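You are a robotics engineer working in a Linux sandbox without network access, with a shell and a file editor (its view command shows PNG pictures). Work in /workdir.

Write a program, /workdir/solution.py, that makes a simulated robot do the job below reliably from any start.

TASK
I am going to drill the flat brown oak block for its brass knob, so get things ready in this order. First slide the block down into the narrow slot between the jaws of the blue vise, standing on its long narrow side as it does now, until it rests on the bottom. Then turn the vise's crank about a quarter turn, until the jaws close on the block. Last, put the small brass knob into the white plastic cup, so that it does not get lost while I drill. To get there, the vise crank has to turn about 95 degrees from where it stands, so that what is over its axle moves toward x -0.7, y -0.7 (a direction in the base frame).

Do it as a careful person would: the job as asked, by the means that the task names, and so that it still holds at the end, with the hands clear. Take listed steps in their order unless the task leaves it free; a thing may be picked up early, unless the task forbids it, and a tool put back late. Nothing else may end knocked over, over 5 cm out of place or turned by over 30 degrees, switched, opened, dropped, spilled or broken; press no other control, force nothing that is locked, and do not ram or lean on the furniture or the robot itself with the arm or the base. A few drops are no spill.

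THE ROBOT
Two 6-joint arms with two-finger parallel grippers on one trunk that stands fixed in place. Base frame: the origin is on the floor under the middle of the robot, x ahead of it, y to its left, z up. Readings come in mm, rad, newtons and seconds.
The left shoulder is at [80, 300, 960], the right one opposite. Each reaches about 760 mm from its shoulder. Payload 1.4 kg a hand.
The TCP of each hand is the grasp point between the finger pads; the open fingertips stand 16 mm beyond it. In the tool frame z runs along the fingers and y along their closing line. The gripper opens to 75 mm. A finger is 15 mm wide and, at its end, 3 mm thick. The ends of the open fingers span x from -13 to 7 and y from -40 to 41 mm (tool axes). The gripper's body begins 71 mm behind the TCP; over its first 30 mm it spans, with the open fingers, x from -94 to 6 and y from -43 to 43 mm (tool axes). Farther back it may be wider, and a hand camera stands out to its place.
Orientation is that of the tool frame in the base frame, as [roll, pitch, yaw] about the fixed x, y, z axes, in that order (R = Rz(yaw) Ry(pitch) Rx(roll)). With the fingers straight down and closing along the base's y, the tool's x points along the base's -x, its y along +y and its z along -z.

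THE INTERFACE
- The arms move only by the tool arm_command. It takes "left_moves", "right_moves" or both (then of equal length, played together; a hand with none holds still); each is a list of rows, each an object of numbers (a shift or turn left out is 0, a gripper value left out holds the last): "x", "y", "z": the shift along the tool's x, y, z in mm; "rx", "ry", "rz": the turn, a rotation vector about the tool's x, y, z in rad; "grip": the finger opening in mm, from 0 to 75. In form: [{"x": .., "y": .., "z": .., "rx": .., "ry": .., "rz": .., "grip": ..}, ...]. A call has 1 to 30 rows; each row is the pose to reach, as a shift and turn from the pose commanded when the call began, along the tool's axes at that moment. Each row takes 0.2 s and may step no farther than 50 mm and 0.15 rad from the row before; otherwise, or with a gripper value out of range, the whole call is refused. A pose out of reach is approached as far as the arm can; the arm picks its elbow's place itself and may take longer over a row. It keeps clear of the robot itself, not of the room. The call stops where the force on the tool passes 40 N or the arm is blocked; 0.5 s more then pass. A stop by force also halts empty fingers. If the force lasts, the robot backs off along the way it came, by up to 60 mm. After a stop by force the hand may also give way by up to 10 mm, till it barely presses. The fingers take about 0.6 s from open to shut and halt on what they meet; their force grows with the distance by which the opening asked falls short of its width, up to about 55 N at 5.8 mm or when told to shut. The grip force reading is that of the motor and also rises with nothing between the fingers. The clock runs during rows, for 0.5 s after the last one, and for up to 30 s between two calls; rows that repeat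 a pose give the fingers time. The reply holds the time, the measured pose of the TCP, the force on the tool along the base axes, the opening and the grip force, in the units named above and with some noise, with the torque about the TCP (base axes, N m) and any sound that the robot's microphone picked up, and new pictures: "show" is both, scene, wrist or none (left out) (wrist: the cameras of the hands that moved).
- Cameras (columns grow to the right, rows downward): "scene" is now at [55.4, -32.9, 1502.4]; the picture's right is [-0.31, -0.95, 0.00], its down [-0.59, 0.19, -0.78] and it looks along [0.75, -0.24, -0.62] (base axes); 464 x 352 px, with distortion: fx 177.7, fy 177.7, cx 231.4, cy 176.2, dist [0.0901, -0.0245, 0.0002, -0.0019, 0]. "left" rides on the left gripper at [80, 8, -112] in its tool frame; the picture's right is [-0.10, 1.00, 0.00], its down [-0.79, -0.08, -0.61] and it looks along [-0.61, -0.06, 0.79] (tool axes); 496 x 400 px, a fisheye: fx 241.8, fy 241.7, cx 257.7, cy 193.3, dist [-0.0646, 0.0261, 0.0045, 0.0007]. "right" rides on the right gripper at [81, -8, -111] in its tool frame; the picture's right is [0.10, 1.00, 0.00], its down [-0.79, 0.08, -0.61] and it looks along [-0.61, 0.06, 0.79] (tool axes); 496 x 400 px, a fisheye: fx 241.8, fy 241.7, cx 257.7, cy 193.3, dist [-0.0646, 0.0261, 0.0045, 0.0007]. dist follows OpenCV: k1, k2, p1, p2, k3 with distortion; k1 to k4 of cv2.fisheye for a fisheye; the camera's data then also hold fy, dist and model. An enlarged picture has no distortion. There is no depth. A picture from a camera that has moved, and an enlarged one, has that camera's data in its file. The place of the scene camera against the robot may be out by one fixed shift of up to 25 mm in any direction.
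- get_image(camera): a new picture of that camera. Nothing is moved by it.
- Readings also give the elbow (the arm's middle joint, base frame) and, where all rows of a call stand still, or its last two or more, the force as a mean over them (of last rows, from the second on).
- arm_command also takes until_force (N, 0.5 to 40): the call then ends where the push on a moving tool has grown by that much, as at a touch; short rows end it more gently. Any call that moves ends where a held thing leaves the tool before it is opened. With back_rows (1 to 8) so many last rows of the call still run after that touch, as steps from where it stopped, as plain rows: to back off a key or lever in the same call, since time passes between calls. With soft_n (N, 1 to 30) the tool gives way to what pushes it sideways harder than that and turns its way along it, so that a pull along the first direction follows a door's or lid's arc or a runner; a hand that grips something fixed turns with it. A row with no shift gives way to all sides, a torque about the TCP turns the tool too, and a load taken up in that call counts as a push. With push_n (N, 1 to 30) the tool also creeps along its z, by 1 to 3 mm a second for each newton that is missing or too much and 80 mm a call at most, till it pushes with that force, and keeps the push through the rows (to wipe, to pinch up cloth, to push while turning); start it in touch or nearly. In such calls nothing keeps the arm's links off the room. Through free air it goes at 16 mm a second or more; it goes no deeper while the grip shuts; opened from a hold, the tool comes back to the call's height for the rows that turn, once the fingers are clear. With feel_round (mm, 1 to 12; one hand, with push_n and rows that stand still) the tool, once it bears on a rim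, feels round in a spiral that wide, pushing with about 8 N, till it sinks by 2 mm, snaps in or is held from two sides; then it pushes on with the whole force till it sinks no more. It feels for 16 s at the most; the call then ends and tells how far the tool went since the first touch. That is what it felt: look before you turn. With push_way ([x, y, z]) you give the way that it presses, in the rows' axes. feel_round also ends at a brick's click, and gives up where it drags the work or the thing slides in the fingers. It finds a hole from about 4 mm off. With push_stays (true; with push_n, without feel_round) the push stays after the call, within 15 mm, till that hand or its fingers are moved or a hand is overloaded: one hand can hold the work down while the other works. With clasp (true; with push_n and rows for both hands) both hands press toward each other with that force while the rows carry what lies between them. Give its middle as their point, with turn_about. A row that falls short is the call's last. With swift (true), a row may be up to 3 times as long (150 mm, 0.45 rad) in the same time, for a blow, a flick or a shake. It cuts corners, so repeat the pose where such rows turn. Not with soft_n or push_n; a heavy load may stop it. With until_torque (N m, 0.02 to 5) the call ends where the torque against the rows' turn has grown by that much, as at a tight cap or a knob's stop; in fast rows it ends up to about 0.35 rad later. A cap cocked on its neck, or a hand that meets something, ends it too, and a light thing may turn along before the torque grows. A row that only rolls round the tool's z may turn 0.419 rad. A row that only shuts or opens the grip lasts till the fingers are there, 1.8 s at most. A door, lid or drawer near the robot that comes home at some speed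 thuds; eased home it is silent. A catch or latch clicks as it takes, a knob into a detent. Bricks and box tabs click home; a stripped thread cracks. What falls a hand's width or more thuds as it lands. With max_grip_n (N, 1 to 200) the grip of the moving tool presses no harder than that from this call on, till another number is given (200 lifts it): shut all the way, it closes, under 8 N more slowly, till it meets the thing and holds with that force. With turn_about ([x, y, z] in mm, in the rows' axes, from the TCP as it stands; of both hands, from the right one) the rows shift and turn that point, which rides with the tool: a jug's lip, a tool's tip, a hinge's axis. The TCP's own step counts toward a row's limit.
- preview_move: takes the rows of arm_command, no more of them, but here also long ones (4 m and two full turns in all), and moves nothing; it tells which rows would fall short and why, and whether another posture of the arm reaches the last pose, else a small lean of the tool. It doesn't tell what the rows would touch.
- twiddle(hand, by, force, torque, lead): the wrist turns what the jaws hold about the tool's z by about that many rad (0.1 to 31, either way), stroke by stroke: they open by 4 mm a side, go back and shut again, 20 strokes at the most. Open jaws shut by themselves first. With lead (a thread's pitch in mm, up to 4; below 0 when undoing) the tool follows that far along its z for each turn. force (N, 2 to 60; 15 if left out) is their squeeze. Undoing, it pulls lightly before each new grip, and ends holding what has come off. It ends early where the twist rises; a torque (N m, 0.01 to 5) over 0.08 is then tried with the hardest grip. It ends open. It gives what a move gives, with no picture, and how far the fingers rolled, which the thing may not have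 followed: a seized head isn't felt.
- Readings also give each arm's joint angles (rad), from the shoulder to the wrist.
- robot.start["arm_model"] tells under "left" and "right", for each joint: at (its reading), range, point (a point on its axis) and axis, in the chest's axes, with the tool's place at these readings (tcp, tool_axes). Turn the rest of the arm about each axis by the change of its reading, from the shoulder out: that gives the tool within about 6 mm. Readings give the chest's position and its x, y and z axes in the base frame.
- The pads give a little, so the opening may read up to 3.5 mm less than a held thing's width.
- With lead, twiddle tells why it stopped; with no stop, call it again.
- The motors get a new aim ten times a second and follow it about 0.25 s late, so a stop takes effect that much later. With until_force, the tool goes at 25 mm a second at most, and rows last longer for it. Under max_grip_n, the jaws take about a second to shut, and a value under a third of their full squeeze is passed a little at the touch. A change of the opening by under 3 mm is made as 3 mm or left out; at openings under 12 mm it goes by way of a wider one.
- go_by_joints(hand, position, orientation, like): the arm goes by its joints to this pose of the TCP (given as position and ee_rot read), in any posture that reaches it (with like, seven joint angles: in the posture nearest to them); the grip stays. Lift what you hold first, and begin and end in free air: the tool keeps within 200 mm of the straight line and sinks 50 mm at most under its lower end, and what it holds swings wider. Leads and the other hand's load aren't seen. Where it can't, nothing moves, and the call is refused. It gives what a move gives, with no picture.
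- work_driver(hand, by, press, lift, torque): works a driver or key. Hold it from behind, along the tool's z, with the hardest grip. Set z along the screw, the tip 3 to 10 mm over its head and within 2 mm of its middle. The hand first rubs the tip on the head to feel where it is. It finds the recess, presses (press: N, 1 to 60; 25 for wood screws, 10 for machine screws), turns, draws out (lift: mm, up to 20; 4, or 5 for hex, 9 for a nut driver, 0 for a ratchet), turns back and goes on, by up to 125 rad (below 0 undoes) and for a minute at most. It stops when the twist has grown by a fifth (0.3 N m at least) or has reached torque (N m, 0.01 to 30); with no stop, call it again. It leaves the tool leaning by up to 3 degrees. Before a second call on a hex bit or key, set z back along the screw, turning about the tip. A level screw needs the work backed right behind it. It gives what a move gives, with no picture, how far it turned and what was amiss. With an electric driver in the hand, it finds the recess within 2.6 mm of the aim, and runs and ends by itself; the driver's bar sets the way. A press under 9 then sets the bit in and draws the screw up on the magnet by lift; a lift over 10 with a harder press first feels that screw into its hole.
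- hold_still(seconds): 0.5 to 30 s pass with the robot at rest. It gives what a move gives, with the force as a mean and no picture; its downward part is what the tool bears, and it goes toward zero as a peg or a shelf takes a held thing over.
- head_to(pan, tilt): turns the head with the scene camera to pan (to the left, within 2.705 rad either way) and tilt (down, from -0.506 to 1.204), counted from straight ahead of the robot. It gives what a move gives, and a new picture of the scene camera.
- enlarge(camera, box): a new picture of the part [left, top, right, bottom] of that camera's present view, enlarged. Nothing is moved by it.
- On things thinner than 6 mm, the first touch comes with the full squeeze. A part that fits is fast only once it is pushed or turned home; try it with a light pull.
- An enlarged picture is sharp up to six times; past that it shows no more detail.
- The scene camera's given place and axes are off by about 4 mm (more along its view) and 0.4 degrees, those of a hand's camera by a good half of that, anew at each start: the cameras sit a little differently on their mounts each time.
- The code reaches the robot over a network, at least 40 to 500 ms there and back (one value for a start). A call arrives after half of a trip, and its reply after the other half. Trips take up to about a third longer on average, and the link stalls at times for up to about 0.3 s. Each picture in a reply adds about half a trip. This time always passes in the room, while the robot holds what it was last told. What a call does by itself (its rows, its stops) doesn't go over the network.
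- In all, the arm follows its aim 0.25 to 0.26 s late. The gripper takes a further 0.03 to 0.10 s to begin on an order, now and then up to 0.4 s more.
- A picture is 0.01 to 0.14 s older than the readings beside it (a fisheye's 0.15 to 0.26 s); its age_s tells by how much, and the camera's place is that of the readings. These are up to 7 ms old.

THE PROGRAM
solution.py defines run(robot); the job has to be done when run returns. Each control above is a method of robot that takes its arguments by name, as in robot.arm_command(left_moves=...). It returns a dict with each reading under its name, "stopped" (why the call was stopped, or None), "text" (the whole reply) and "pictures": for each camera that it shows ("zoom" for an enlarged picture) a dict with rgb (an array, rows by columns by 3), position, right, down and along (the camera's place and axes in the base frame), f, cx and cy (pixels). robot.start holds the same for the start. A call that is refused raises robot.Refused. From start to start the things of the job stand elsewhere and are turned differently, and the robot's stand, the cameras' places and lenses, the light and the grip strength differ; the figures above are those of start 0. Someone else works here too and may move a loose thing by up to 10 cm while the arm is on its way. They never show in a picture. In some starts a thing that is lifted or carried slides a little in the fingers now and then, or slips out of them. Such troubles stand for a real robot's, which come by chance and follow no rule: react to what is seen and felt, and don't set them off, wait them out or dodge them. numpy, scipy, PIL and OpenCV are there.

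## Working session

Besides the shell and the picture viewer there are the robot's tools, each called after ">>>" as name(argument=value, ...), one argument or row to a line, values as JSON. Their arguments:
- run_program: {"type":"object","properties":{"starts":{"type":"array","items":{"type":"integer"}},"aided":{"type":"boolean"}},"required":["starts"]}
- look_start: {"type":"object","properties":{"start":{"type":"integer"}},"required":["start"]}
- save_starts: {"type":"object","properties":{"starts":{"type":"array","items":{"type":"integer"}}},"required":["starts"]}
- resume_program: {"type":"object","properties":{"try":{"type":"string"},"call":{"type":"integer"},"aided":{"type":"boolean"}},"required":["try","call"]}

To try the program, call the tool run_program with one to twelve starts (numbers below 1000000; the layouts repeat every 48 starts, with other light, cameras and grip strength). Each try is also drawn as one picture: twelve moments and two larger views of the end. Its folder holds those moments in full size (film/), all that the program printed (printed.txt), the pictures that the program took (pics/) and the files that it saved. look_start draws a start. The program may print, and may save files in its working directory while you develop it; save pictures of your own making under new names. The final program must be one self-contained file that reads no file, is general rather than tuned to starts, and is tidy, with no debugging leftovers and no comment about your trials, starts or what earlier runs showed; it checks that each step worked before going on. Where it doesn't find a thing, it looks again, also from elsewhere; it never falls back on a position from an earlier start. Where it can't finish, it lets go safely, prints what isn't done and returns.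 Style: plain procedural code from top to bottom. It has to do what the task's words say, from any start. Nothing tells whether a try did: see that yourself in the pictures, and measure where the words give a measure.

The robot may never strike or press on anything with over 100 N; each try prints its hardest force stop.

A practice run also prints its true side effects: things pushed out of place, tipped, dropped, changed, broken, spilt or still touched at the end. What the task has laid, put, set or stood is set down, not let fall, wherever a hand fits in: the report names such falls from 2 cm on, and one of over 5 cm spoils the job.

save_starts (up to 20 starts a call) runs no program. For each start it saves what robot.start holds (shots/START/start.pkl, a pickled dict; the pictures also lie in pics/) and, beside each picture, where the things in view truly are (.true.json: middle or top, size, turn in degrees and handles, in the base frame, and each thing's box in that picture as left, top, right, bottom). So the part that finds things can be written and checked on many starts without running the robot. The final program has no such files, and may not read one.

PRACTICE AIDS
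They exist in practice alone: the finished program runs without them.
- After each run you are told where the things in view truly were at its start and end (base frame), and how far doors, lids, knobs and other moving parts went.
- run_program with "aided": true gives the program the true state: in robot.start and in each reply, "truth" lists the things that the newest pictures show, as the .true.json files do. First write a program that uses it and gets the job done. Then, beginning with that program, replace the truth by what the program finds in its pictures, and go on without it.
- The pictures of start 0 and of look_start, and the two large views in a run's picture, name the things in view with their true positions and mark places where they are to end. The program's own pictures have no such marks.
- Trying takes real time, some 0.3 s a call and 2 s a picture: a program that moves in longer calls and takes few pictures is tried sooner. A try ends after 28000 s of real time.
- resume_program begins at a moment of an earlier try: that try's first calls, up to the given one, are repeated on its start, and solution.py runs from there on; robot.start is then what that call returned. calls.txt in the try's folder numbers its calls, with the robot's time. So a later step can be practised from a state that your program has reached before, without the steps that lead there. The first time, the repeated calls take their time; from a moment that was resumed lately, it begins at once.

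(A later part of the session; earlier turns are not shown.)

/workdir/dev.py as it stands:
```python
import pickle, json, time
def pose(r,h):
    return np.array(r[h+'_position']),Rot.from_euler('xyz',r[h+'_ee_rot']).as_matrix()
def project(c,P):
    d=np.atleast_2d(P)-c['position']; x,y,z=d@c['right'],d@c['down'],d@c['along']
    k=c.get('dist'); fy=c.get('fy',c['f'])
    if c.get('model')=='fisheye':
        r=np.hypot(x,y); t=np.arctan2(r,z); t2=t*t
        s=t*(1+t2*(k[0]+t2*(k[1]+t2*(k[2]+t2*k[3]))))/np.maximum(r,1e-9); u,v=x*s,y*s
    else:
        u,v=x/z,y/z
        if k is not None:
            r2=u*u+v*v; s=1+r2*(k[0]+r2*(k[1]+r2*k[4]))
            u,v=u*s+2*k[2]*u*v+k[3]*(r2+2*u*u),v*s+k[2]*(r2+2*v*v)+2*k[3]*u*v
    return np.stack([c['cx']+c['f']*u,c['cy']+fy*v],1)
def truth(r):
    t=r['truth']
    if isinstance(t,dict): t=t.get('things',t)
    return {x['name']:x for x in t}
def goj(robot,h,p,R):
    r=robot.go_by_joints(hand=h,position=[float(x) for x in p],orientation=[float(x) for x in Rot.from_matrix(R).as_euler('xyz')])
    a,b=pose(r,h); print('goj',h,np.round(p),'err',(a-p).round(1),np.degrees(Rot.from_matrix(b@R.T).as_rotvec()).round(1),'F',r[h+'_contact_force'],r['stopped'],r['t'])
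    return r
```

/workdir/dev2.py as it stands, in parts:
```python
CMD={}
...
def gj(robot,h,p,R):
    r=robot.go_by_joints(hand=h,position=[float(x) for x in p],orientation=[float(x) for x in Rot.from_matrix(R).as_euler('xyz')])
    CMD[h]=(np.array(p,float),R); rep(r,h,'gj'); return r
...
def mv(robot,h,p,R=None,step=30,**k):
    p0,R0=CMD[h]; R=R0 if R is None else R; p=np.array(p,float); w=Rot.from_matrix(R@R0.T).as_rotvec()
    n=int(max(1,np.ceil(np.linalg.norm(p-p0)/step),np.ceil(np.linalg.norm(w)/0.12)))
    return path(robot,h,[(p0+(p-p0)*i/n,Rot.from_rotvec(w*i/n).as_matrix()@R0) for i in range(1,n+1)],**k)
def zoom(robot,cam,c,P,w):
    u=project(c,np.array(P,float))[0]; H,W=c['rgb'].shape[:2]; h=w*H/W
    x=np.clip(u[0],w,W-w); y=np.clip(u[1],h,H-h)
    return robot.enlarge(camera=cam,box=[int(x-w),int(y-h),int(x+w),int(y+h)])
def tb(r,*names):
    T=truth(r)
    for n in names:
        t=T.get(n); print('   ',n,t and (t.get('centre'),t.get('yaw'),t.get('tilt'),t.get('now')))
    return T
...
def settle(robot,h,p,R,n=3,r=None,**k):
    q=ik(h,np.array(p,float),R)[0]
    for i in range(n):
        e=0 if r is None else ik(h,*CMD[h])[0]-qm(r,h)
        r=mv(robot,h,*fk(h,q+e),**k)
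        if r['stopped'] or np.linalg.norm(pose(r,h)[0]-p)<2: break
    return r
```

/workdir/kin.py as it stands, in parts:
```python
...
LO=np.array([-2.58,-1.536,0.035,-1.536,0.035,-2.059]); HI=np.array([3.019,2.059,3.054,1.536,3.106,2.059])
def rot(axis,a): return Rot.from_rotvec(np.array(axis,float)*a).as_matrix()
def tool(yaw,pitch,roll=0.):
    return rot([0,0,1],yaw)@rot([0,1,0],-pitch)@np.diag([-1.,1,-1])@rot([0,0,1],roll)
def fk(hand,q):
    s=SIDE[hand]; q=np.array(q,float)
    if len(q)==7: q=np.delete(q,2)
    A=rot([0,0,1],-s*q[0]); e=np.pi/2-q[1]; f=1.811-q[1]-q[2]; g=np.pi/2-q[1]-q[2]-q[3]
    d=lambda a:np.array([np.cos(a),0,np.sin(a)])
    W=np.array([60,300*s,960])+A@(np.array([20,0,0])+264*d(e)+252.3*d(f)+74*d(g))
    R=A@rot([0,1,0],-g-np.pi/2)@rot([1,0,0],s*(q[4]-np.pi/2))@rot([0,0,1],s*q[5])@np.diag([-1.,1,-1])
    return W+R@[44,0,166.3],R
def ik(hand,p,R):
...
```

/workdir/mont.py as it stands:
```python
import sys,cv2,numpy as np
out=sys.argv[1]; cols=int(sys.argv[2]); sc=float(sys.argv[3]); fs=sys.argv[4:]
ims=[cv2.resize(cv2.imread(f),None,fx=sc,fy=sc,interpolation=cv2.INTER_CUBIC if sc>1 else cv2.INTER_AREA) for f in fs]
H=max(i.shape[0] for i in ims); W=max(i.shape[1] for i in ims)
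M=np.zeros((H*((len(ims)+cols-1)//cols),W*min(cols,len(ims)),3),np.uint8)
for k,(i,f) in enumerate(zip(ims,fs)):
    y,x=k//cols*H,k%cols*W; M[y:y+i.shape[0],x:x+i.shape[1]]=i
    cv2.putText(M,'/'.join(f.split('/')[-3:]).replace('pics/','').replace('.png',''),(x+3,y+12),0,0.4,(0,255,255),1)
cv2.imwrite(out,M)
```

>>> run_program(
  starts=[9],
  aided=true,
)

```text
start 9: the program ran to its end; ended at 42 s after 37 calls; force stops 0; side effects: none; picture: runs/009_start9/film.png
truly, at the start (base frame, mm): oak block middle [630.0, -124.0, 917.0], turned 5.0 degrees; vise jaws top [731.0, 4.0, 958.0], turned -135.0 degrees; vise crank middle [625.0, 111.0, 960.0], turned to 0.0 degrees (shut 0.0, open 360.0); cabinet knob middle [566.0, -303.0, 893.0], turned 139.0 degrees; oil measuring cup middle [739.0, -220.0, 930.0], turned 46.0 degrees; drive sprocket middle [482.0, -409.0, 886.0], turned 45.0 degrees; drive sprocket middle [383.0, -508.0, 886.0], turned 45.0 degrees; rag cabinet top drawer middle [631.0, -349.0, 713.0], slid to -0.0 (shut 0.0, open 392.0); valve cover middle [532.0, -600.0, 902.0], turned 45.0 degrees; vise jaw middle [700.0, 36.0, 968.0], slid to 0.0 (shut 0.0, open 42.0)
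truly, at the end (base frame, mm): oak block middle [722.0, -7.0, 995.0], turned 42.0 degrees; vise jaws top [731.0, 4.0, 958.0], turned -135.0 degrees; vise crank middle [625.0, 111.0, 960.0], turned to 0.0 degrees (shut 0.0, open 360.0); cabinet knob middle [566.0, -303.0, 893.0], turned 139.0 degrees; oil measuring cup middle [739.0, -220.0, 930.0], turned 46.0 degrees; vise jaw middle [700.0, 36.0, 968.0], slid to 0.0 (shut 0.0, open 42.0); sponge middle [887.0, -80.0, 896.0]; flower pot middle [877.0, -283.0, 925.0], turned 45.0 degrees; drive sprocket middle [482.0, -409.0, 886.0], turned 45.0 degrees; rag cabinet top drawer middle [631.0, -349.0, 713.0], slid to -0.0 (shut 0.0, open 392.0); measuring jug middle [1025.0, -247.0, 952.0], turned 45.0 degrees
truly, parts that move: vise crank turns from 0 (shut) to 360 (open) degrees: 0 at the start, 0 to 0 on the way, 0 at the end; rag cabinet top drawer slides from 0 (shut) to 392 (open) mm: -0 at the start, -0 to -0 on the way, -0 at the end; vise jaw slides from 0 (shut) to 42 (open) mm: 0 at the start, 0 to 0 on the way, 0 at the end
 7   5] F [ 0 -1  4] w 75.0 0 
  9.3  r [ 576 -130  926] e [-4  0  0] dq [ -4  11 -13  -4  -5   3] F [-6 -1  2] w 75.0 0 
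 10.3  r [ 584 -128  935] e [-2  0  2] dq [-5  7 -9  5 -5  3] F [-4  0  0] w 75.0 0 
 11.2  r [ 584 -128  935] e [-1  1  4] dq [-5  5 -4 14 -5  1] F [0 1 1] w 75.0 0 
 13.4  r [ 583 -129  931] e [-1  0  1] dq [-3  3 -4 -2 -3  1] F [-2  0  1] w 29.4 59 
 16.6  r [ 581 -128 1072] e [ -1   0 -30] dq [  1 -27 -19 -31   3   1] F [ 0  0 -5] w 29.4 59 
    oak block ([627.0, -124.0, 1053.0], 5.0, 5, None)
 19.4  r [ 663  -58 1101] e [ -4   1 -17] dq [ -5   3 -28 -29 -10  -5] F [-10  -3  -4] w 29.4 59 
 20.8  r [ 683  -49 1084] e [ -3  -2 -18] dq [  2   4 -32 -23  -2  -6] F [-9 -3 -4] w 29.4 59 
 21.9  r [ 683  -46 1086] e [ -2  -3 -16] dq [  5  -6 -10 -41   3  -3] F [-3 -2 -2] w 29.4 59 
    oak block ([717.0, -7.0, 1068.0], 45.0, 3, None)
 23.5  r [ 682  -50 1075] e [  1   1 -30] dq [ -1 -29  -1 -48  -2  -3] F [12  5 -1] w 29.4 59 
 24.8  r [ 680  -52 1086] e [  2   2 -31] dq [ -5 -34   6 -56  -7  -2] F [10  3  1] w 29.4 59 
    oak block ([712.0, -9.0, 1068.0], 45.0, 3, None)
 26.2  r [ 682  -58 1087] e [  2   1 -33] dq [ -3 -34   0 -53 -10   0] F [8 2 0] w 29.4 59 
 27.3  r [ 681  -57 1086] e [  2   1 -35] dq [ -4 -36  -5 -50  -8   1] F [ 0  0 -3] w 29.4 59 
    oak block ([714.0, -15.0, 1069.0], 45.0, 3, None)
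 29.1  r [ 682  -56 1078] e [ -1  -2 -16] dq [  3  -8   1 -56  -1   2] F [2 1 1] w 29.4 59 
 30.8  r [ 683  -53 1063] e [ -2  -4 -12] dq [  4   3  -8 -43   3   2] F [-8 -2 -1] w 29.4 59 
    oak block ([717.0, -13.0, 1047.0], 45.0, 3, None)
 32.9  r [ 686  -49 1030] e [ -2  -4 -12] dq [  7  -2  -1 -50   9   1] F [-7 -2 -1] w 29.4 58 
    oak block ([720.0, -10.0, 1013.0], 44.0, 3, None)
 34.5  r [ 687  -46 1013] e [ -2  -4 -12] dq [  4  -1  -2 -48  -3  -1] F [-1  0  1] w 29.4 58 
    oak block ([721.0, -7.0, 997.0], 45.0, 3, None)
 36.0  r [ 687  -45 1012] e [-1 -3 -8] dq [  2   3  -6 -31  -6  -2] F [-7 -3  0] w 29.4 59 
 37.1  r [ 687  -45 1012] e [-1 -3 -4] dq [  0   7 -10 -15  -9  -3] F [-2 -1  0] w 29.4 58 
 38.2  r [ 687  -46 1012] e [-1 -2  0] dq [ -1  10 -13   2 -12  -4] F [-4 -1  0] w 29.4 59 
    oak block ([720.0, -5.0, 996.0], 45.0, 3, None)
 39.9  r [ 687  -46 1012] e [-1 -2  0] dq [  1  10 -12  -2 -10  -4] F [-4 -2 -1] w 42.3 0 
    oak block ([722.0, -6.0, 995.0], 45.0, 0, None)
 41.3  r [ 648  -85 1005] e [ 3  1 -6] dq [ -2 -17  18 -17  -8  -8] F [ 8  2 -1] w 42.3 0 
    oak block ([722.0, -7.0, 995.0], 42.0, 0, None)
```

```bash
cd /workdir; P=runs/009_start9/pics; ls $P/*.png | xargs -n1 basename | tr '\n' ' '; Z=($P/*zoom.png); R=($P/*right.png); python3 mont.py pics/m.png 4 0.95 ${Z[1]} ${Z[3]} ${Z[7]} ${Z[9]} ${R[1]} ${R[8]} ${R[10]} ${R[-3]}; tail -3 runs/009_start9/calls.txt
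```

```text
000_left.png 000_right.png 000_scene.png 003_scene.png 004_zoom.png 006_right.png 011_right.png 013_right.png 015_zoom.png 017_right.png 018_right.png 020_zoom.png 021_right.png 022_right.png 023_zoom.png 024_right.png 025_right.png 027_zoom.png 028_right.png 029_right.png 030_zoom.png 031_right.png 033_zoom.png 034_right.png 035_zoom.png 036_right.png 037_right.png 038_right.png 040_zoom.png 041_right.png 042_right.png 043_zoom.png 35 39.9 s arm_command
36 41.3 s arm_command
37 41.7 s enlarge
```

View /workdir/pics/m.png

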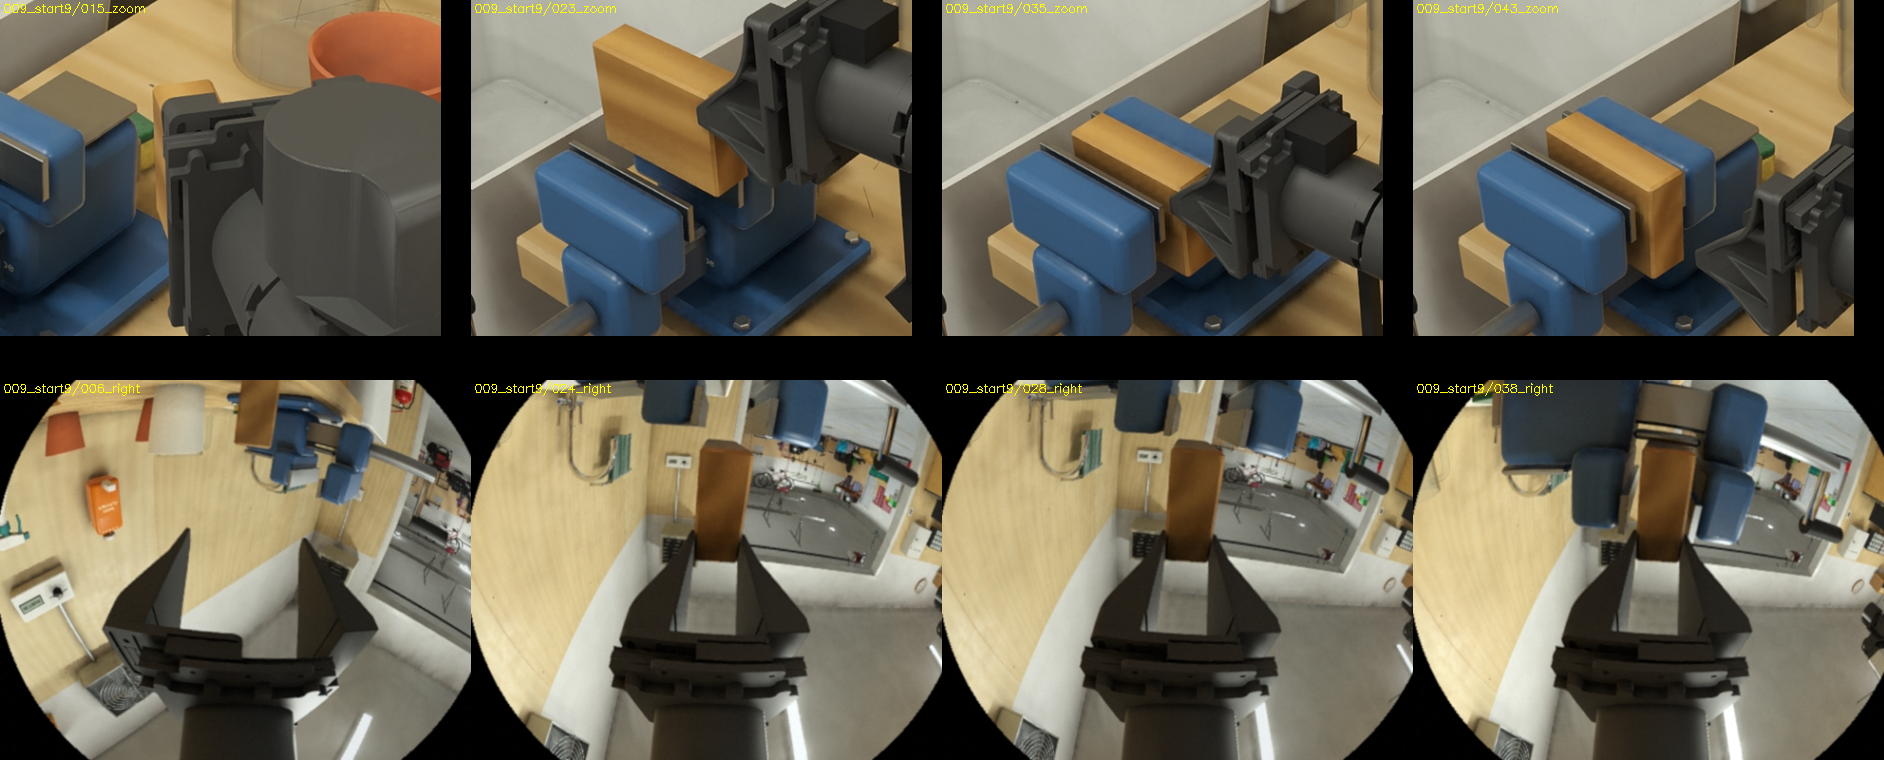

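```bash
cd /workdir; cat > e6.py <<'E'
def run(robot):
    v=np.array([731.3,4.3,958]); n=np.array([1,-1,0])/2**.5; a=np.cross(Z,n); h='right'
    CMD[h]=pose(robot.start,h); R=CMD[h][1]
    r=mv(robot,h,*CMD[h],grip=0)
    for s in (85,72,68,64):
        r=settle(robot,h,v-s*a+Z*48+[3,-3,0],R,r=r,n=1,step=8,show='wrist'); tb(r,'oak block')
    mv(robot,h,v-130*a+Z*120,grip=60)
    gj(robot,'right',[330,-450,1100.],tool(-0.3,1.0))
    c=robot.get_image(camera='scene')['pictures']['scene']; h='left'
    P=lambda f,x:v+x*n-28*Z+rot(n,f)@(75*Z)
    Rf=lambda f:tool(-np.pi/4,np.pi/2,f-0.3)
    r=gj(robot,h,P(0,-290),Rf(0)); r=settle(robot,h,P(0,-270),Rf(0),r=r,show='wrist')
    r=settle(robot,h,P(0,-205),Rf(0),r=r,show='wrist')
    r=mv(robot,h,*CMD[h],grip=0,show='wrist',max_grip_n=30); zoom(robot,'scene',c,v-120*n,45)
    for f in range(15,150,15):
        f=np.radians(f); r=mv(robot,h,P(f,-205),Rf(min(f,2.2)),show='wrist'); t=truth(zoom(robot,'scene',c,v-120*n,45))
        print('     cmd',round(np.degrees(f)),'crank',t['vise crank']['now'],'jaw',t['vise jaw']['now'],t['oak block']['centre'],r['left_torque'])
    r=mv(robot,h,*pose(r,h)); r=mv(robot,h,*CMD[h],grip=60); mv(robot,h,CMD[h][0]-70*n)
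    t=truth(zoom(robot,'scene',c,v-120*n,45)); print('crank',t['vise crank']['now'],'jaw',t['vise jaw']['now'])
    gj(robot,'left',[230,520,1050.],tool(0.9,0.3))
    h='right'; T=truth(robot.get_image(camera='scene')); k=np.array(T['cabinet knob']['centre']); cup=np.array(T['oil measuring cup']['centre'])
    R=tool(0.0,np.radians(50)); r=gj(robot,h,k+Z*140-[40,0,0],R)
    r=settle(robot,h,k+Z*50-[40,0,0],R,r=r,show='wrist'); r=settle(robot,h,k+Z*12,R,r=r,show='wrist')
    r=mv(robot,h,*CMD[h],grip=0,show='wrist'); r=mv(robot,h,k+Z*170,show='wrist'); tb(r,'cabinet knob')
    R=tool(0.1,np.radians(70)); r=settle(robot,h,cup+Z*90,R,r=r,show='wrist'); tb(zoom(robot,'scene',c,cup+Z*50,30),'cabinet knob')
    r=mv(robot,h,*CMD[h],grip=35,show='wrist'); r=mv(robot,h,CMD[h][0]+[-80,0,60]); tb(zoom(robot,'scene',c,cup+Z*50,30),'cabinet knob')
E
(sed '/^if __name__/,$d' kin.py; cat dev.py dev2.py e6.py) > solution.py
```

```text
(no output)
```

>>> resume_program(
  try="runs/009_start9",
  call=37,
  aided=true,
)

```text
start 9: the program ran to its end; ended at 114 s after 55 calls; force stops 1, the hardest at 50 N; side effects: none; picture: runs/010_start9/film.png
truly, at the start (base frame, mm): oak block middle [630.0, -124.0, 917.0], turned 5.0 degrees; vise jaws top [731.0, 4.0, 958.0], turned -135.0 degrees; vise crank middle [625.0, 111.0, 960.0], turned to 0.0 degrees (shut 0.0, open 360.0); cabinet knob middle [566.0, -303.0, 893.0], turned 139.0 degrees; oil measuring cup middle [739.0, -220.0, 930.0], turned 46.0 degrees; drive sprocket middle [482.0, -409.0, 886.0], turned 45.0 degrees; drive sprocket middle [383.0, -508.0, 886.0], turned 45.0 degrees; rag cabinet top drawer middle [631.0, -349.0, 713.0], slid to -0.0 (shut 0.0, open 392.0); valve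 cover middle [532.0, -600.0, 902.0], turned 45.0 degrees; vise jaw middle [700.0, 36.0, 968.0], slid to 0.0 (shut 0.0, open 42.0)
truly, at the end (base frame, mm): oak block middle [726.0, -5.0, 995.0], turned 46.0 degrees; vise jaws top [731.0, 4.0, 958.0], turned -135.0 degrees; vise crank middle [611.0, 93.0, 950.0], turned to 48.3 degrees (shut 0.0, open 360.0); cabinet knob middle [564.0, -303.0, 893.0], turned 153.0 degrees; oil measuring cup middle [739.0, -220.0, 930.0], turned 46.0 degrees; flower pot middle [877.0, -283.0, 925.0], turned 45.0 degrees; vise jaw middle [702.0, 34.0, 968.0], slid to 2.7 (shut 0.0, open 42.0); drive sprocket middle [482.0, -409.0, 886.0], turned 45.0 degrees; sponge middle [887.0, -80.0, 896.0]; rag cabinet top drawer middle [631.0, -349.0, 713.0], slid to -0.0 (shut 0.0, open 392.0); measuring jug middle [1025.0, -247.0, 952.0], turned 45.0 degrees; flower pot middle [863.0, -523.0, 925.0], turned 45.0 degrees; spray bottle trigger middle [754.0, -632.0, 1105.0], turned to -0.0 degrees (shut 0.0, open 20.0); valve cover middle [532.0, -600.0, 902.0], turned 45.0 degrees; drive sprocket middle [383.0, -508.0, 886.0], turned 45.0 degrees
truly, parts that move: vise crank turns from 0 (shut) to 360 (open) degrees: 0 at the start, -6.9 to 90.6 on the way, 48.3 at the end; rag cabinet top drawer slides from 0 (shut) to 392 (open) mm: -0 at the start, -0 to -0 on the way, -0 at the end; vise jaw slides from 0 (shut) to 42 (open) mm: 0 at the start, 0 to 3.6 on the way, 2.7 at the end; spray bottle trigger turns from 0 (shut) to 20 (open) degrees: -0 at the start, -0 to -0 on the way, -0 at the end; rag cabinet second drawer slides from 0 (shut) to 392 (open) mm: 0 at the start, 0 to 0 on the way, 0 at the end; hand cleaner pump slides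 from 0 (shut) to 15 (open) mm: -0 at the start, -0 to -0 on the way, -0 at the end
cmd 75 crank 61.0 jaw 0.9 [730.0, 1.0, 995.0] [-0.27, -0.11, 0.07]
 74.7  l [540  98 966] e [ 6  1 36] dq [ 5 28 20 62 -4  3] F [0 1 6] w 19.7 28 
     cmd 90 crank 77.0 jaw 0.9 [730.0, 1.0, 995.0] [-0.02, 0.15, -0.01]
 77.0  l [560  84 958] e [ 24 -15  47] dq [  1  59 118 -80  34 -77] F [-12   4   6] w 20.2 30 stopped in row 3 (left hand): the force on the tool passed its limit a
     cmd 105 crank 90.6 jaw 3.6 [726.0, -5.0, 995.0] [0.16, 0.38, -0.16]
 86.9  l [593  81 955] e [ 52 -22  63] dq [  222  -246  1559 -2622  1106    54] F [-8  7  2] w 9.7 30 
     cmd 120 crank 38.7 jaw 0.4 [726.0, -5.0, 995.0] [-0.02, -0.65, -0.2]
 88.3  l [592  81 955] e [ 44 -30  78] dq [  189  -159  1503 -2656  1073   -52] F [0 1 1] w 9.5 30 
     cmd 135 crank 38.7 jaw 0.5 [726.0, -5.0, 995.0] [0.14, -0.1, -0.05]
 89.8  l [592  81 955] e [0 0 0] dq [    0   525  -495 -3136     7  3106] F [0 1 1] w 9.5 30 
 91.2  l [598  82 955] e [5 1 0] dq [    2   525  -495 -3094    -1  3105] F [ 2  1 -1] w 59.8 0 
 92.2  l [598  82 955] e [ 55 -49   0] dq [ -91  394 -495 2010   89 4416] F [2 1 1] w 59.8 0 
crank 48.1 jaw 0.5
 94.2 gj l [ 234  524 1051] e [4 4 1] dq [ -4 -14  13  10   0   1] F [4 5 4] w 60.0 0 
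 96.0 gj r [ 523 -303 1030] e [-3  0 -4] dq [ -1   6 -15  -1   1   5] F [ 1 -1  1] w 60.0 0 
 97.3  r [ 532 -303  952] e [2 0 6] dq [  1   2  19 -19   3   6] F [0 1 2] w 60.0 0 
 98.4  r [ 526 -304  941] e [ 2 -1  4] dq [  1   0  14 -11   2   6] F [3 0 1] w 60.0 0 
 99.7  r [ 560 -302  901] e [-4  0  0] dq [ -1   9  -9 -10   0   4] F [-5  0  0] w 60.0 0 
100.8  r [ 568 -302  906] e [-2  2  1] dq [-3  9 -9 -1  1  3] F [-4 -1  0] w 60.0 0 
101.8  r [ 568 -303  907] e [0 1 3] dq [-2  7 -3  2  2  0] F [-5  1 -1] w 60.0 0 
103.3  r [ 572 -304  911] e [4 1 7] dq [-1  7 -1 21  4  1] F [-2  1  0] w 0.0 45 
105.4  r [ 567 -303 1057] e [ 1  0 -6] dq [  2  -5 -16  14   5   4] F [-3  0 -4] w 0.0 45 
    cabinet knob ([564.0, -303.0, 893.0], 153.0, 0, None)
107.8  r [ 737 -222 1028] e [-2 -3  1] dq [  5   3   5 -20   4  -1] F [-15  -2  -4] w 0.0 45 
109.0  r [ 741 -220 1031] e [ 0 -3 11] dq [  5   7  22 -16   3   0] F [7 0 2] w 0.0 45 
110.1  r [ 739 -220 1017] e [ 1 -3  8] dq [ 5  6  8 -1  1  0] F [8 0 3] w 0.0 46 
    cabinet knob ([564.0, -303.0, 893.0], 153.0, 0, None)
111.7  r [ 739 -219 1014] e [ 0 -2  5] dq [5 6 4 1 1 0] F [-1  0  1] w 35.0 0 
113.4  r [ 663 -218 1066] e [ 4 -1 -2] dq [  4 -15  10  10   3   5] F [3 2 0] w 35.0 0 
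    cabinet knob ([564.0, -303.0, 893.0], 153.0, 0, None)
```

```bash
cd /workdir; R=$(ls -d runs/*_start9|tail -1); echo $R; head -42 $R/printed.txt | cut -c1-130
```

```text
runs/010_start9
 43.2  r [ 647  -85 1005] e [-1  0  0] dq [ 1  0 -1  0  7  2] F [5 2 0] w 0.0 45 
 45.0  r [ 672  -63 1018] e [-3 -4 11] dq [  7  28 -23  18  18   6] F [-7 -2  0] w 0.0 45 
    oak block ([722.0, -7.0, 995.0], 42.0, 0, None)
 46.5  r [ 684  -50 1008] e [-2 -4 14] dq [  7  31 -28  33  12  13] F [-12  -4   0] w 0.0 45 
    oak block ([724.0, -5.0, 996.0], 43.0, 0, None)
 47.5  r [ 687  -48 1008] e [-1 -5 17] dq [  8  33 -23  26   6  14] F [-2 -2  1] w 0.0 45 
    oak block ([727.0, -2.0, 995.0], 43.0, 0, None)
 48.6  r [ 689  -44 1005] e [ 0 -6 16] dq [  9  34 -25  30   5  12] F [-7 -3  0] w 0.0 45 
    oak block ([730.0, 1.0, 995.0], 43.0, 0, None)
 50.3  r [ 639  -89 1082] e [-1 -1  4] dq [  5   6 -11  25  10   6] F [6 2 0] w 60.0 0 
 51.9 gj r [ 333 -452 1102] e [ 3 -2  2] dq [ -4  -5   4  13 -10  -7] F [ 3 -1  2] w 60.0 0 
 54.0 gj l [ 528  210 1014] e [2 1 9] dq [  2  11   9   2  -6 -11] F [0 0 4] w 75.0 0 
 54.9  l [536 193 996] e [-2  0  0] dq [ -1   3 -11  12  -3  -8] F [-6  1  0] w 75.0 0 
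 56.0  l [ 541  195 1002] e [-1 -1 -3] dq [-1 -3 -5  2  2 -1] F [-5 -1  0] w 75.0 0 
 57.1  l [ 542  196 1003] e [ 0  0 -5] dq [-1 -7  0 -9  3  4] F [ 0  0 -2] w 75.0 0 
 58.6  l [ 583  151 1014] e [-3  1  3] dq [  2  14 -16  12   2   0] F [-7  1  2] w 75.0 0 
 59.7  l [ 586  149 1004] e [-3  1  3] dq [  2  12 -16  11   0  -4] F [-4  0  1] w 75.0 0 
 62.9  l [ 583  142 1008] e [-6 -6  6] dq [-5  9 -8 21 30 -5] F [-2  0  0] w 21.1 27 
 65.3  l [ 580  137 1009] e [7 1 6] dq [ -2 -11  19  16 -27  -4] F [ 9 -3  0] w 19.9 28 
     cmd 15 crank -0.2 jaw -0.0 [730.0, 1.0, 995.0] [0.0, 0.07, -0.09]
 67.1  l [ 570  126 1007] e [10  3 12] dq [  1 -12  23  37 -30  -6] F [11 -3  1] w 19.9 28 
     cmd 30 crank 15.2 jaw 0.3 [730.0, 1.0, 995.0] [-0.09, 0.17, 0.12]
 69.0  l [ 560  116 1002] e [11  4 19] dq [  4  -3  28  40 -31 -10] F [ 8 -4  0] w 19.7 28 
     cmd 45 crank 30.4 jaw 0.2 [730.0, 1.0, 995.0] [-0.08, 0.07, 0.32]
 70.8  l [551 107 993] e [10  3 25] dq [  1  12  28  30 -37  -2] F [ 8 -2  4] w 19.7 28 
     cmd 60 crank 46.0 jaw 0.6 [730.0, 1.0, 995.0] [-0.02, 0.1, 0.08]
 72.8  l [544 101 981] e [ 9  3 31] dq [  5  20  27  49 -19  -9] F [ 5 -2  2] w 19.7 28 
     cmd 75 crank 61.0 jaw 0.9 [730.0, 1.0, 995.0] [-0.27, -0.11, 0.07]
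 74.7  l [540  98 966] e [ 6  1 36] dq [ 5 28 20 62 -4  3] F [0 1 6] w 19.7 28 
     cmd 90 crank 77.0 jaw 0.9 [730.0, 1.0, 995.0] [-0.02, 0.15, -0.01]
 77.0  l [560  84 958] e [ 24 -15  47] dq [  1  59 118 -80  34 -77] F [-12   4   6] w 20.2 30 stopped in row 3 (left hand): the fo
     cmd 105 crank 90.6 jaw 3.6 [726.0, -5.0, 995.0] [0.16, 0.38, -0.16]
 86.9  l [593  81 955] e [ 52 -22  63] dq [  222  -246  1559 -2622  1106    54] F [-8  7  2] w 9.7 30 
     cmd 120 crank 38.7 jaw 0.4 [726.0, -5.0, 995.0] [-0.02, -0.65, -0.2]
 88.3  l [592  81 955] e [ 44 -30  78] dq [  189  -159  1503 -2656  1073   -52] F [0 1 1] w 9.5 30 
     cmd 135 crank 38.7 jaw 0.5 [726.0, -5.0, 995.0] [0.14, -0.1, -0.05]
 89.8  l [592  81 955] e [0 0 0] dq [    0   525  -495 -3136     7  3106] F [0 1 1] w 9.5 30 
 91.2  l [598  82 955] e [5 1 0] dq [    2   525  -495 -3094    -1  3105] F [ 2  1 -1] w 59.8 0 
 92.2  l [598  82 955] e [ 55 -49   0] dq [ -91  394 -495 2010   89 4416] F [2 1 1] w 59.8 0 
crank 48.1 jaw 0.5
 94.2 gj l [ 234  524 1051] e [4 4 1] dq [ -4 -14  13  10   0   1] F [4 5 4] w 60.0 0 
 96.0 gj r [ 523 -303 1030] e [-3  0 -4] dq [ -1   6 -15  -1   1   5] F [ 1 -1  1] w 60.0 0 
```

```bash
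cd /workdir; python3 - <<'E'
from kin import *
Z=np.array([0,0,1.]); v=np.array([731.3,4.3,958]); n=np.array([1,-1,0])/2**.5
for f in range(0,150,15):
    f=np.radians(f); q,m=ik('left',v-205*n-28*Z+rot(n,f)@(75*Z),tool(-np.pi/4,np.pi/2,f-0.3)); print(round(np.degrees(f)),q.round(2),round(m))
E
P=runs/010_start9/pics; ls $P/*.png | xargs -n1 basename | tr '\n' ' '; Z=($P/*zoom.png); L=($P/*left.png); R=($P/*right.png); python3 mont.py pics/m.png 4 0.95 ${Z[0]} ${Z[6]} ${Z[7]} ${Z[8]} ${L[2]} ${L[-5]} ${L[-3]} ${R[-8]}; cat runs/010_start9/calls.txt | sed -n 60,68p
```

```text
0 [ 0.06  0.47  1.96 -0.87  0.84  0.3 ] 180
15 [ 0.11  0.41  2.06 -0.9   0.9   0.04] 199
30 [ 0.18  0.38  2.15 -0.96  0.96 -0.22] 219
45 [ 0.23  0.38  2.24 -1.05  1.02 -0.49] 237
60 [ 0.29  0.43  2.3  -1.16  1.07 -0.75] 251
75 [ 0.32  0.51  2.35 -1.28  1.11 -1.01] 261
90 [ 0.34  0.62  2.36 -1.41  1.13 -1.27] 264
105 [ 0.34  0.75  2.34 -1.52  1.13 -1.53] 260
120 [ 0.32  0.87  2.29 -1.6   1.1  -1.79] 249
135 [ 0.28  0.99  2.22 -1.64  1.06 -2.06] 233
045_zoom.png 047_right.png 048_right.png 050_right.png 051_right.png 055_scene.png 057_left.png 058_left.png 059_left.png 060_left.png 062_left.png 063_left.png 064_zoom.png 065_left.png 067_zoom.png 068_left.png 069_zoom.png 070_left.png 071_zoom.png 072_left.png 074_zoom.png 075_left.png 076_zoom.png 077_left.png 078_zoom.png 079_left.png 081_zoom.png 082_left.png 084_zoom.png 085_left.png 086_zoom.png 091_zoom.png 093_scene.png 095_right.png 096_right.png 097_right.png 099_right.png 100_right.png 101_right.png 102_right.png 104_right.png 105_right.png 106_right.png 107_zoom.png 108_right.png 111_zoom.png 60 70.8 s arm_command
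61 71.2 s enlarge
62 72.8 s arm_command
63 73.2 s enlarge
64 74.7 s arm_command
65 75.0 s enlarge
66 77.0 s arm_command
67 81.9 s enlarge
68 86.9 s arm_command
```

View /workdir/pics/m.png

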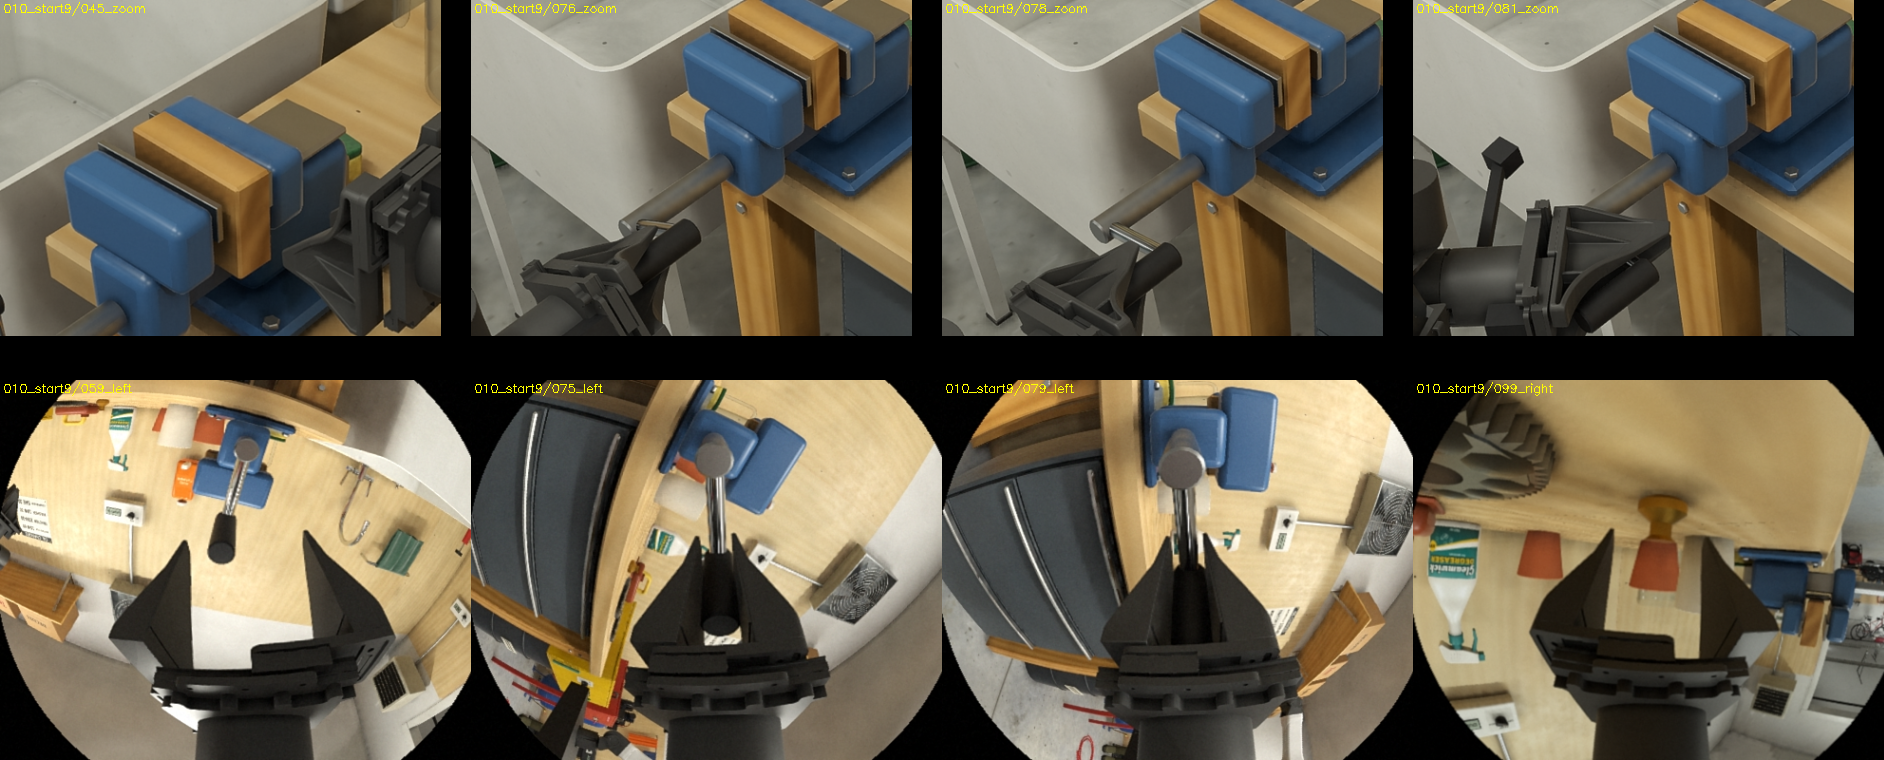

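```bash
cd /workdir; python3 - <<'E'
from kin import *
Z=np.array([0,0,1.])
for v,y in [((731.3,-66.4),-45),((731.3,4.3),-45),((695.9,-31.1),-45),((766.6,39.6),-45),((564,270),0)]:
  v=np.array([*v,958]); y=np.radians(y); n=np.array([np.cos(y),np.sin(y),0]); res=[]
  for h in ('left','right'):
    for b in range(0,91,10):
      for r0 in range(-90,20,10):
        Q=[];M=[]
        for f in np.radians(np.arange(0,111,11)):
            q,m=ik(h,v-205*n-28*Z+rot(n,f)@(75*Z),rot(n,f+np.radians(r0))@tool(y,np.radians(90-b))); Q.append(q); M.append(m)
        Q=np.array(Q); res.append((min((Q-LO).min(),(HI-Q).min(),min(M)/100),h,b,r0))
  res.sort(reverse=True); print(v,[(round(a,2),h[0],b,r) for a,h,b,r in res[:7]])
E
grep -n "" runs/010_start9/calls.txt | sed -n 43,47p
cat > e7.py <<'E'
KP=np.array([80,80,80,10,10,10.])
def jac(h,q):
    return np.array([(fk(h,q+d*1e-4)[0]-fk(h,q)[0])/1e-4/1000 for d in np.eye(6)]).T
def run(robot):
    v=np.array([731.3,4.3,958]); n=np.array([1,-1,0])/2**.5; a=np.cross(Z,n)
    c=robot.get_image(camera='scene')['pictures']['scene']; h='left'
    P=lambda f,x=-205:v+x*n-28*Z+rot(n,f)@(75*Z)
    Rf=lambda f:rot(n,f-np.radians(50))@tool(-np.pi/4,np.radians(55))
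    R=Rf(0)
    r=gj(robot,h,P(0)-80*R[:,2],R); r=settle(robot,h,P(0)-50*R[:,2],R,r=r,n=1,show='wrist')
    r=settle(robot,h,P(0)+[-4,-6,0],R,r=r,show='wrist')
    r=mv(robot,h,*CMD[h],grip=0,show='wrist'); zoom(robot,'scene',c,v-120*n,45)
    off=pose(r,h)[0]-P(0); F=2; f=0
    for i in range(14):
        g=f+np.radians(10); q=ik(h,P(g)+off,Rf(g))[0]; t=np.cross(n,rot(n,g)@Z)
        qc=q+jac(h,q).T@(F*t)/KP
        r=mv(robot,h,*fk(h,qc),step=10); d=pose(r,h)[0]-off-(v-28*Z); f1=np.arctan2(-d@a,d@Z)
        t=truth(zoom(robot,'scene',c,v-120*n,45))
        print('     F',F,'aim',round(np.degrees(g)),'read',round(np.degrees(f1),1),'crank',t['vise crank']['now'],'jaw',t['vise jaw']['now'],t['oak block']['centre'],t['oak block']['yaw'],[l for l in r['text'].split('\n') if 'sound' in l or 'heard' in l])
        if f1-f<np.radians(6): F+=3
        f=f1
        if r['stopped'] or F>17 or f>2.0: break
    r=mv(robot,h,*pose(r,h)); r=mv(robot,h,*CMD[h],grip=60); mv(robot,h,CMD[h][0]-70*CMD[h][1][:,2])
    t=truth(zoom(robot,'scene',c,v-120*n,45)); print('crank',t['vise crank']['now'],'jaw',t['vise jaw']['now'])
    gj(robot,'left',[230,520,1050.],tool(0.9,0.3))
    h='right'; T=truth(robot.get_image(camera='scene')); k=np.array(T['cabinet knob']['centre']); cup=np.array(T['oil measuring cup']['centre'])
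    R=tool(0.0,np.radians(50)); r=gj(robot,h,k+Z*140-[40,0,0],R)
    r=settle(robot,h,k+Z*50-[40,0,0],R,r=r,n=1,show='wrist'); r=settle(robot,h,k+[6,0,2],R,r=r,show='wrist')
    r=mv(robot,h,*CMD[h],grip=0,show='wrist'); r=mv(robot,h,k+Z*170,show='wrist'); tb(r,'cabinet knob')
    R=tool(0.1,np.radians(70)); r=settle(robot,h,cup+Z*90,R,r=r,n=2,show='wrist'); tb(zoom(robot,'scene',c,cup+Z*50,30),'cabinet knob')
    r=mv(robot,h,*CMD[h],grip=40,show='wrist'); r=mv(robot,h,CMD[h][0]+[-80,0,60]); tb(zoom(robot,'scene',c,cup+Z*50,30),'cabinet knob')
E
(sed '/^if __name__/,$d' kin.py; cat dev.py dev2.py e7.py) > solution.py
```

```text
[731.3 -66.4 958. ] [(np.float64(0.59), 'l', 20, -60), (np.float64(0.56), 'l', 30, -50), (np.float64(0.55), 'l', 20, -70), (np.float64(0.54), 'l', 30, -40), (np.float64(0.52), 'l', 10, -80), (np.float64(0.52), 'l', 20, -80), (np.float64(0.51), 'l', 20, -50)]
[731.3   4.3 958. ] [(np.float64(0.49), 'l', 10, -90), (np.float64(0.46), 'l', 10, -80), (np.float64(0.45), 'l', 20, -60), (np.float64(0.45), 'l', 30, -50), (np.float64(0.42), 'l', 30, -40), (np.float64(0.41), 'l', 20, -50), (np.float64(0.41), 'l', 20, -70)]
[695.9 -31.1 958. ] [(np.float64(0.51), 'l', 20, -60), (np.float64(0.51), 'l', 30, -50), (np.float64(0.48), 'l', 20, -70), (np.float64(0.47), 'l', 10, -90), (np.float64(0.45), 'l', 20, -80), (np.float64(0.44), 'l', 20, -90), (np.float64(0.41), 'l', 30, -60)]
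[766.6  39.6 958. ] [(np.float64(0.49), 'l', 10, -80), (np.float64(0.48), 'l', 10, -90), (np.float64(0.46), 'l', 10, -70), (np.float64(0.45), 'l', 20, -50), (np.float64(0.39), 'l', 20, -60), (np.float64(0.38), 'l', 10, -60), (np.float64(0.34), 'l', 20, -70)]
[564 270 958] [(np.float64(0.48), 'l', 50, -60), (np.float64(0.44), 'l', 60, -60), (np.float64(0.43), 'l', 40, -60), (np.float64(0.42), 'l', 40, -70), (np.float64(0.38), 'l', 60, -50), (np.float64(0.36), 'l', 50, -50), (np.float64(0.34), 'l', 30, -60)]
43:43 50.3 s arm_command
44:44 51.9 s go_by_joints
45:45 52.1 s get_image
46:46 54.0 s go_by_joints
47:47 54.9 s arm_command
```

>>> resume_program(
  try="runs/010_start9",
  call=44,
  aided=true,
)

```text
start 9: the program ran to its end; ended at 99 s after 44 calls; force stops 0; side effects: none; picture: runs/011_start9/film.png
truly, at the start (base frame, mm): oak block middle [630.0, -124.0, 917.0], turned 5.0 degrees; vise jaws top [731.0, 4.0, 958.0], turned -135.0 degrees; vise crank middle [625.0, 111.0, 960.0], turned to 0.0 degrees (shut 0.0, open 360.0); cabinet knob middle [566.0, -303.0, 893.0], turned 139.0 degrees; oil measuring cup middle [739.0, -220.0, 930.0], turned 46.0 degrees; drive sprocket middle [482.0, -409.0, 886.0], turned 45.0 degrees; drive sprocket middle [383.0, -508.0, 886.0], turned 45.0 degrees; rag cabinet top drawer middle [631.0, -349.0, 713.0], slid to -0.0 (shut 0.0, open 392.0); valve cover middle [532.0, -600.0, 902.0], turned 45.0 degrees; vise jaw middle [700.0, 36.0, 968.0], slid to 0.0 (shut 0.0, open 42.0)
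truly, at the end (base frame, mm): oak block middle [740.0, 6.0, 995.0], turned 45.0 degrees; vise jaws top [731.0, 4.0, 958.0], turned -135.0 degrees; vise crank middle [609.0, 85.0, 926.0], turned to 98.3 degrees (shut 0.0, open 360.0); cabinet knob middle [772.0, -219.0, 897.0], turned 30.0 degrees; oil measuring cup middle [756.0, -222.0, 930.0], turned 46.0 degrees; vise jaw middle [705.0, 31.0, 968.0], slid to 7.3 (shut 0.0, open 42.0); flower pot middle [877.0, -283.0, 925.0], turned 45.0 degrees; sponge middle [887.0, -80.0, 896.0]; drive sprocket middle [482.0, -409.0, 886.0], turned 45.0 degrees; measuring jug middle [1025.0, -247.0, 952.0], turned 45.0 degrees; rag cabinet top drawer middle [631.0, -349.0, 713.0], slid to -0.0 (shut 0.0, open 392.0); flower pot middle [863.0, -523.0, 925.0], turned 45.0 degrees; spray bottle trigger middle [754.0, -632.0, 1105.0], turned to -0.0 degrees (shut 0.0, open 20.0); valve cover middle [532.0, -600.0, 902.0], turned 45.0 degrees
truly, parts that move: vise crank turns from 0 (shut) to 360 (open) degrees: 0 at the start, -0.1 to 98.3 on the way, 98.3 at the end; rag cabinet top drawer slides from 0 (shut) to 392 (open) mm: -0 at the start, -0 to -0 on the way, -0 at the end; vise jaw slides from 0 (shut) to 42 (open) mm: 0 at the start, 0 to 7.3 on the way, 7.3 at the end; spray bottle trigger turns from 0 (shut) to 20 (open) degrees: -0 at the start, -0 to -0 on the way, -0 at the end; rag cabinet second drawer slides from 0 (shut) to 392 (open) mm: 0 at the start, 0 to 0 on the way, 0 at the end; hand cleaner pump slides from 0 (shut) to 15 (open) mm: -0 at the start, -0 to -0 on the way, -0 at the end
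25.1 jaw 0.7 [730.0, 1.0, 995.0] 44.0 []
 66.8  l [ 554  113 1003] e [31 16 28] dq [ 33  19  29  87 -32  33] F [11  2  6] w 20.1 59 
     F 5 aim 35 read 29.2 crank 29.0 jaw 0.5 [730.0, 1.0, 995.0] 44.0 []
 68.8  l [550 108 999] e [48 20 43] dq [ 44  31  46 131 -57  34] F [8 4 6] w 20.1 59 
     F 8 aim 39 read 34.6 crank 33.6 jaw 0.5 [730.0, 1.0, 995.0] 44.0 []
 70.7  l [544 103 994] e [66 20 62] dq [ 47  51  54 190 -83  38] F [3 6 8] w 20.1 59 
     F 11 aim 45 read 41.4 crank 39.7 jaw 0.5 [730.0, 1.0, 995.0] 44.0 []
 72.2  l [540  99 988] e [67 13 72] dq [ 39  57  64 189 -83  36] F [ 6  4 11] w 20.1 59 
     F 11 aim 51 read 47.7 crank 47.0 jaw 0.5 [730.0, 1.0, 995.0] 44.0 []
 73.8  l [531  92 968] e [62  4 66] dq [ 23  46  60 180 -77  38] F [4 2 7] w 20.9 59 
     F 11 aim 58 read 64.4 crank 79.6 jaw 0.5 [730.0, 1.0, 995.0] 44.0 []
 76.1  l [508 113 928] e [42 13 60] dq [ 113   -3  234 -177  117 -142] F [1 1 1] w 0.0 41 stopped in row 1 (left hand): the held thing left the tool; the comman
     F 11 aim 74 read 95.5 crank 98.1 jaw 6.3 [733.0, 0.0, 1000.0] 45.0 []
 77.4  l [508 113 928] e [0 1 0] dq [ 1 -1  0 -3  2  0] F [0 0 0] w 0.0 41 
 78.8  l [508 114 928] e [0 1 0] dq [ 1 -1  0 -3  2  0] F [0 1 0] w 59.8 0 
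 80.1  l [472 141 978] e [ 3 -2 -1] dq [ -6 -13  11   0  -7  -9] F [ 6 -2  1] w 59.8 0 
crank 98.2 jaw 6.3
 82.2 gj l [ 231  521 1046] e [ 1  1 -4] dq [-4 -8 -7  5 -2 10] F [2 2 2] w 59.8 0 
 84.0 gj r [ 522 -303 1029] e [-4  0 -4] dq [  1   4 -14  -5   8  12] F [-4  0 -2] w 60.0 0 
 85.3  r [ 532 -302  954] e [1 1 7] dq [  0   7  15 -14   6   8] F [ 3 -1  2] w 60.0 0 
 86.8  r [ 567 -304  889] e [-3  0  1] dq [ 1 10 -5 -9  5  6] F [-8  0  0] w 60.0 0 
 87.9  r [ 573 -303  896] e [-2  0  2] dq [ 1 12 -7 -4  5  4] F [-4  0  1] w 60.0 0 
 89.3  r [ 575 -303  898] e [0 0 5] dq [ 1 10 -2  0  5  3] F [-2 -1  0] w 24.1 59 
 91.4  r [ 567 -302 1050] e [  1   1 -12] dq [ -1 -21  -7   3   4   3] F [-2  0 -5] w 24.1 59 
    cabinet knob ([559.0, -303.0, 1047.0], 144.0, 4, None)
 93.7  r [ 734 -224 1032] e [-4 -2 -4] dq [  4  10 -18 -15   3  -4] F [-15  -2  -4] w 24.0 58 
 94.8  r [ 740 -220 1020] e [-3 -2 -5] dq [  3   6 -11 -16  -1  -5] F [-10  -1  -3] w 24.0 59 
    cabinet knob ([733.0, -220.0, 1017.0], 148.0, 19, None)
 96.9  r [ 739 -220 1020] e [-4 -3 -5] dq [  3   8 -15 -18  -1  -5] F [2 0 1] w 40.0 0 
 98.6  r [ 667 -218 1083] e [ 4 -1 -2] dq [  4 -12   3  16   8   4] F [9 0 2] w 40.0 0 
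    cabinet knob ([772.0, -219.0, 897.0], 30.0, 180, None)
```

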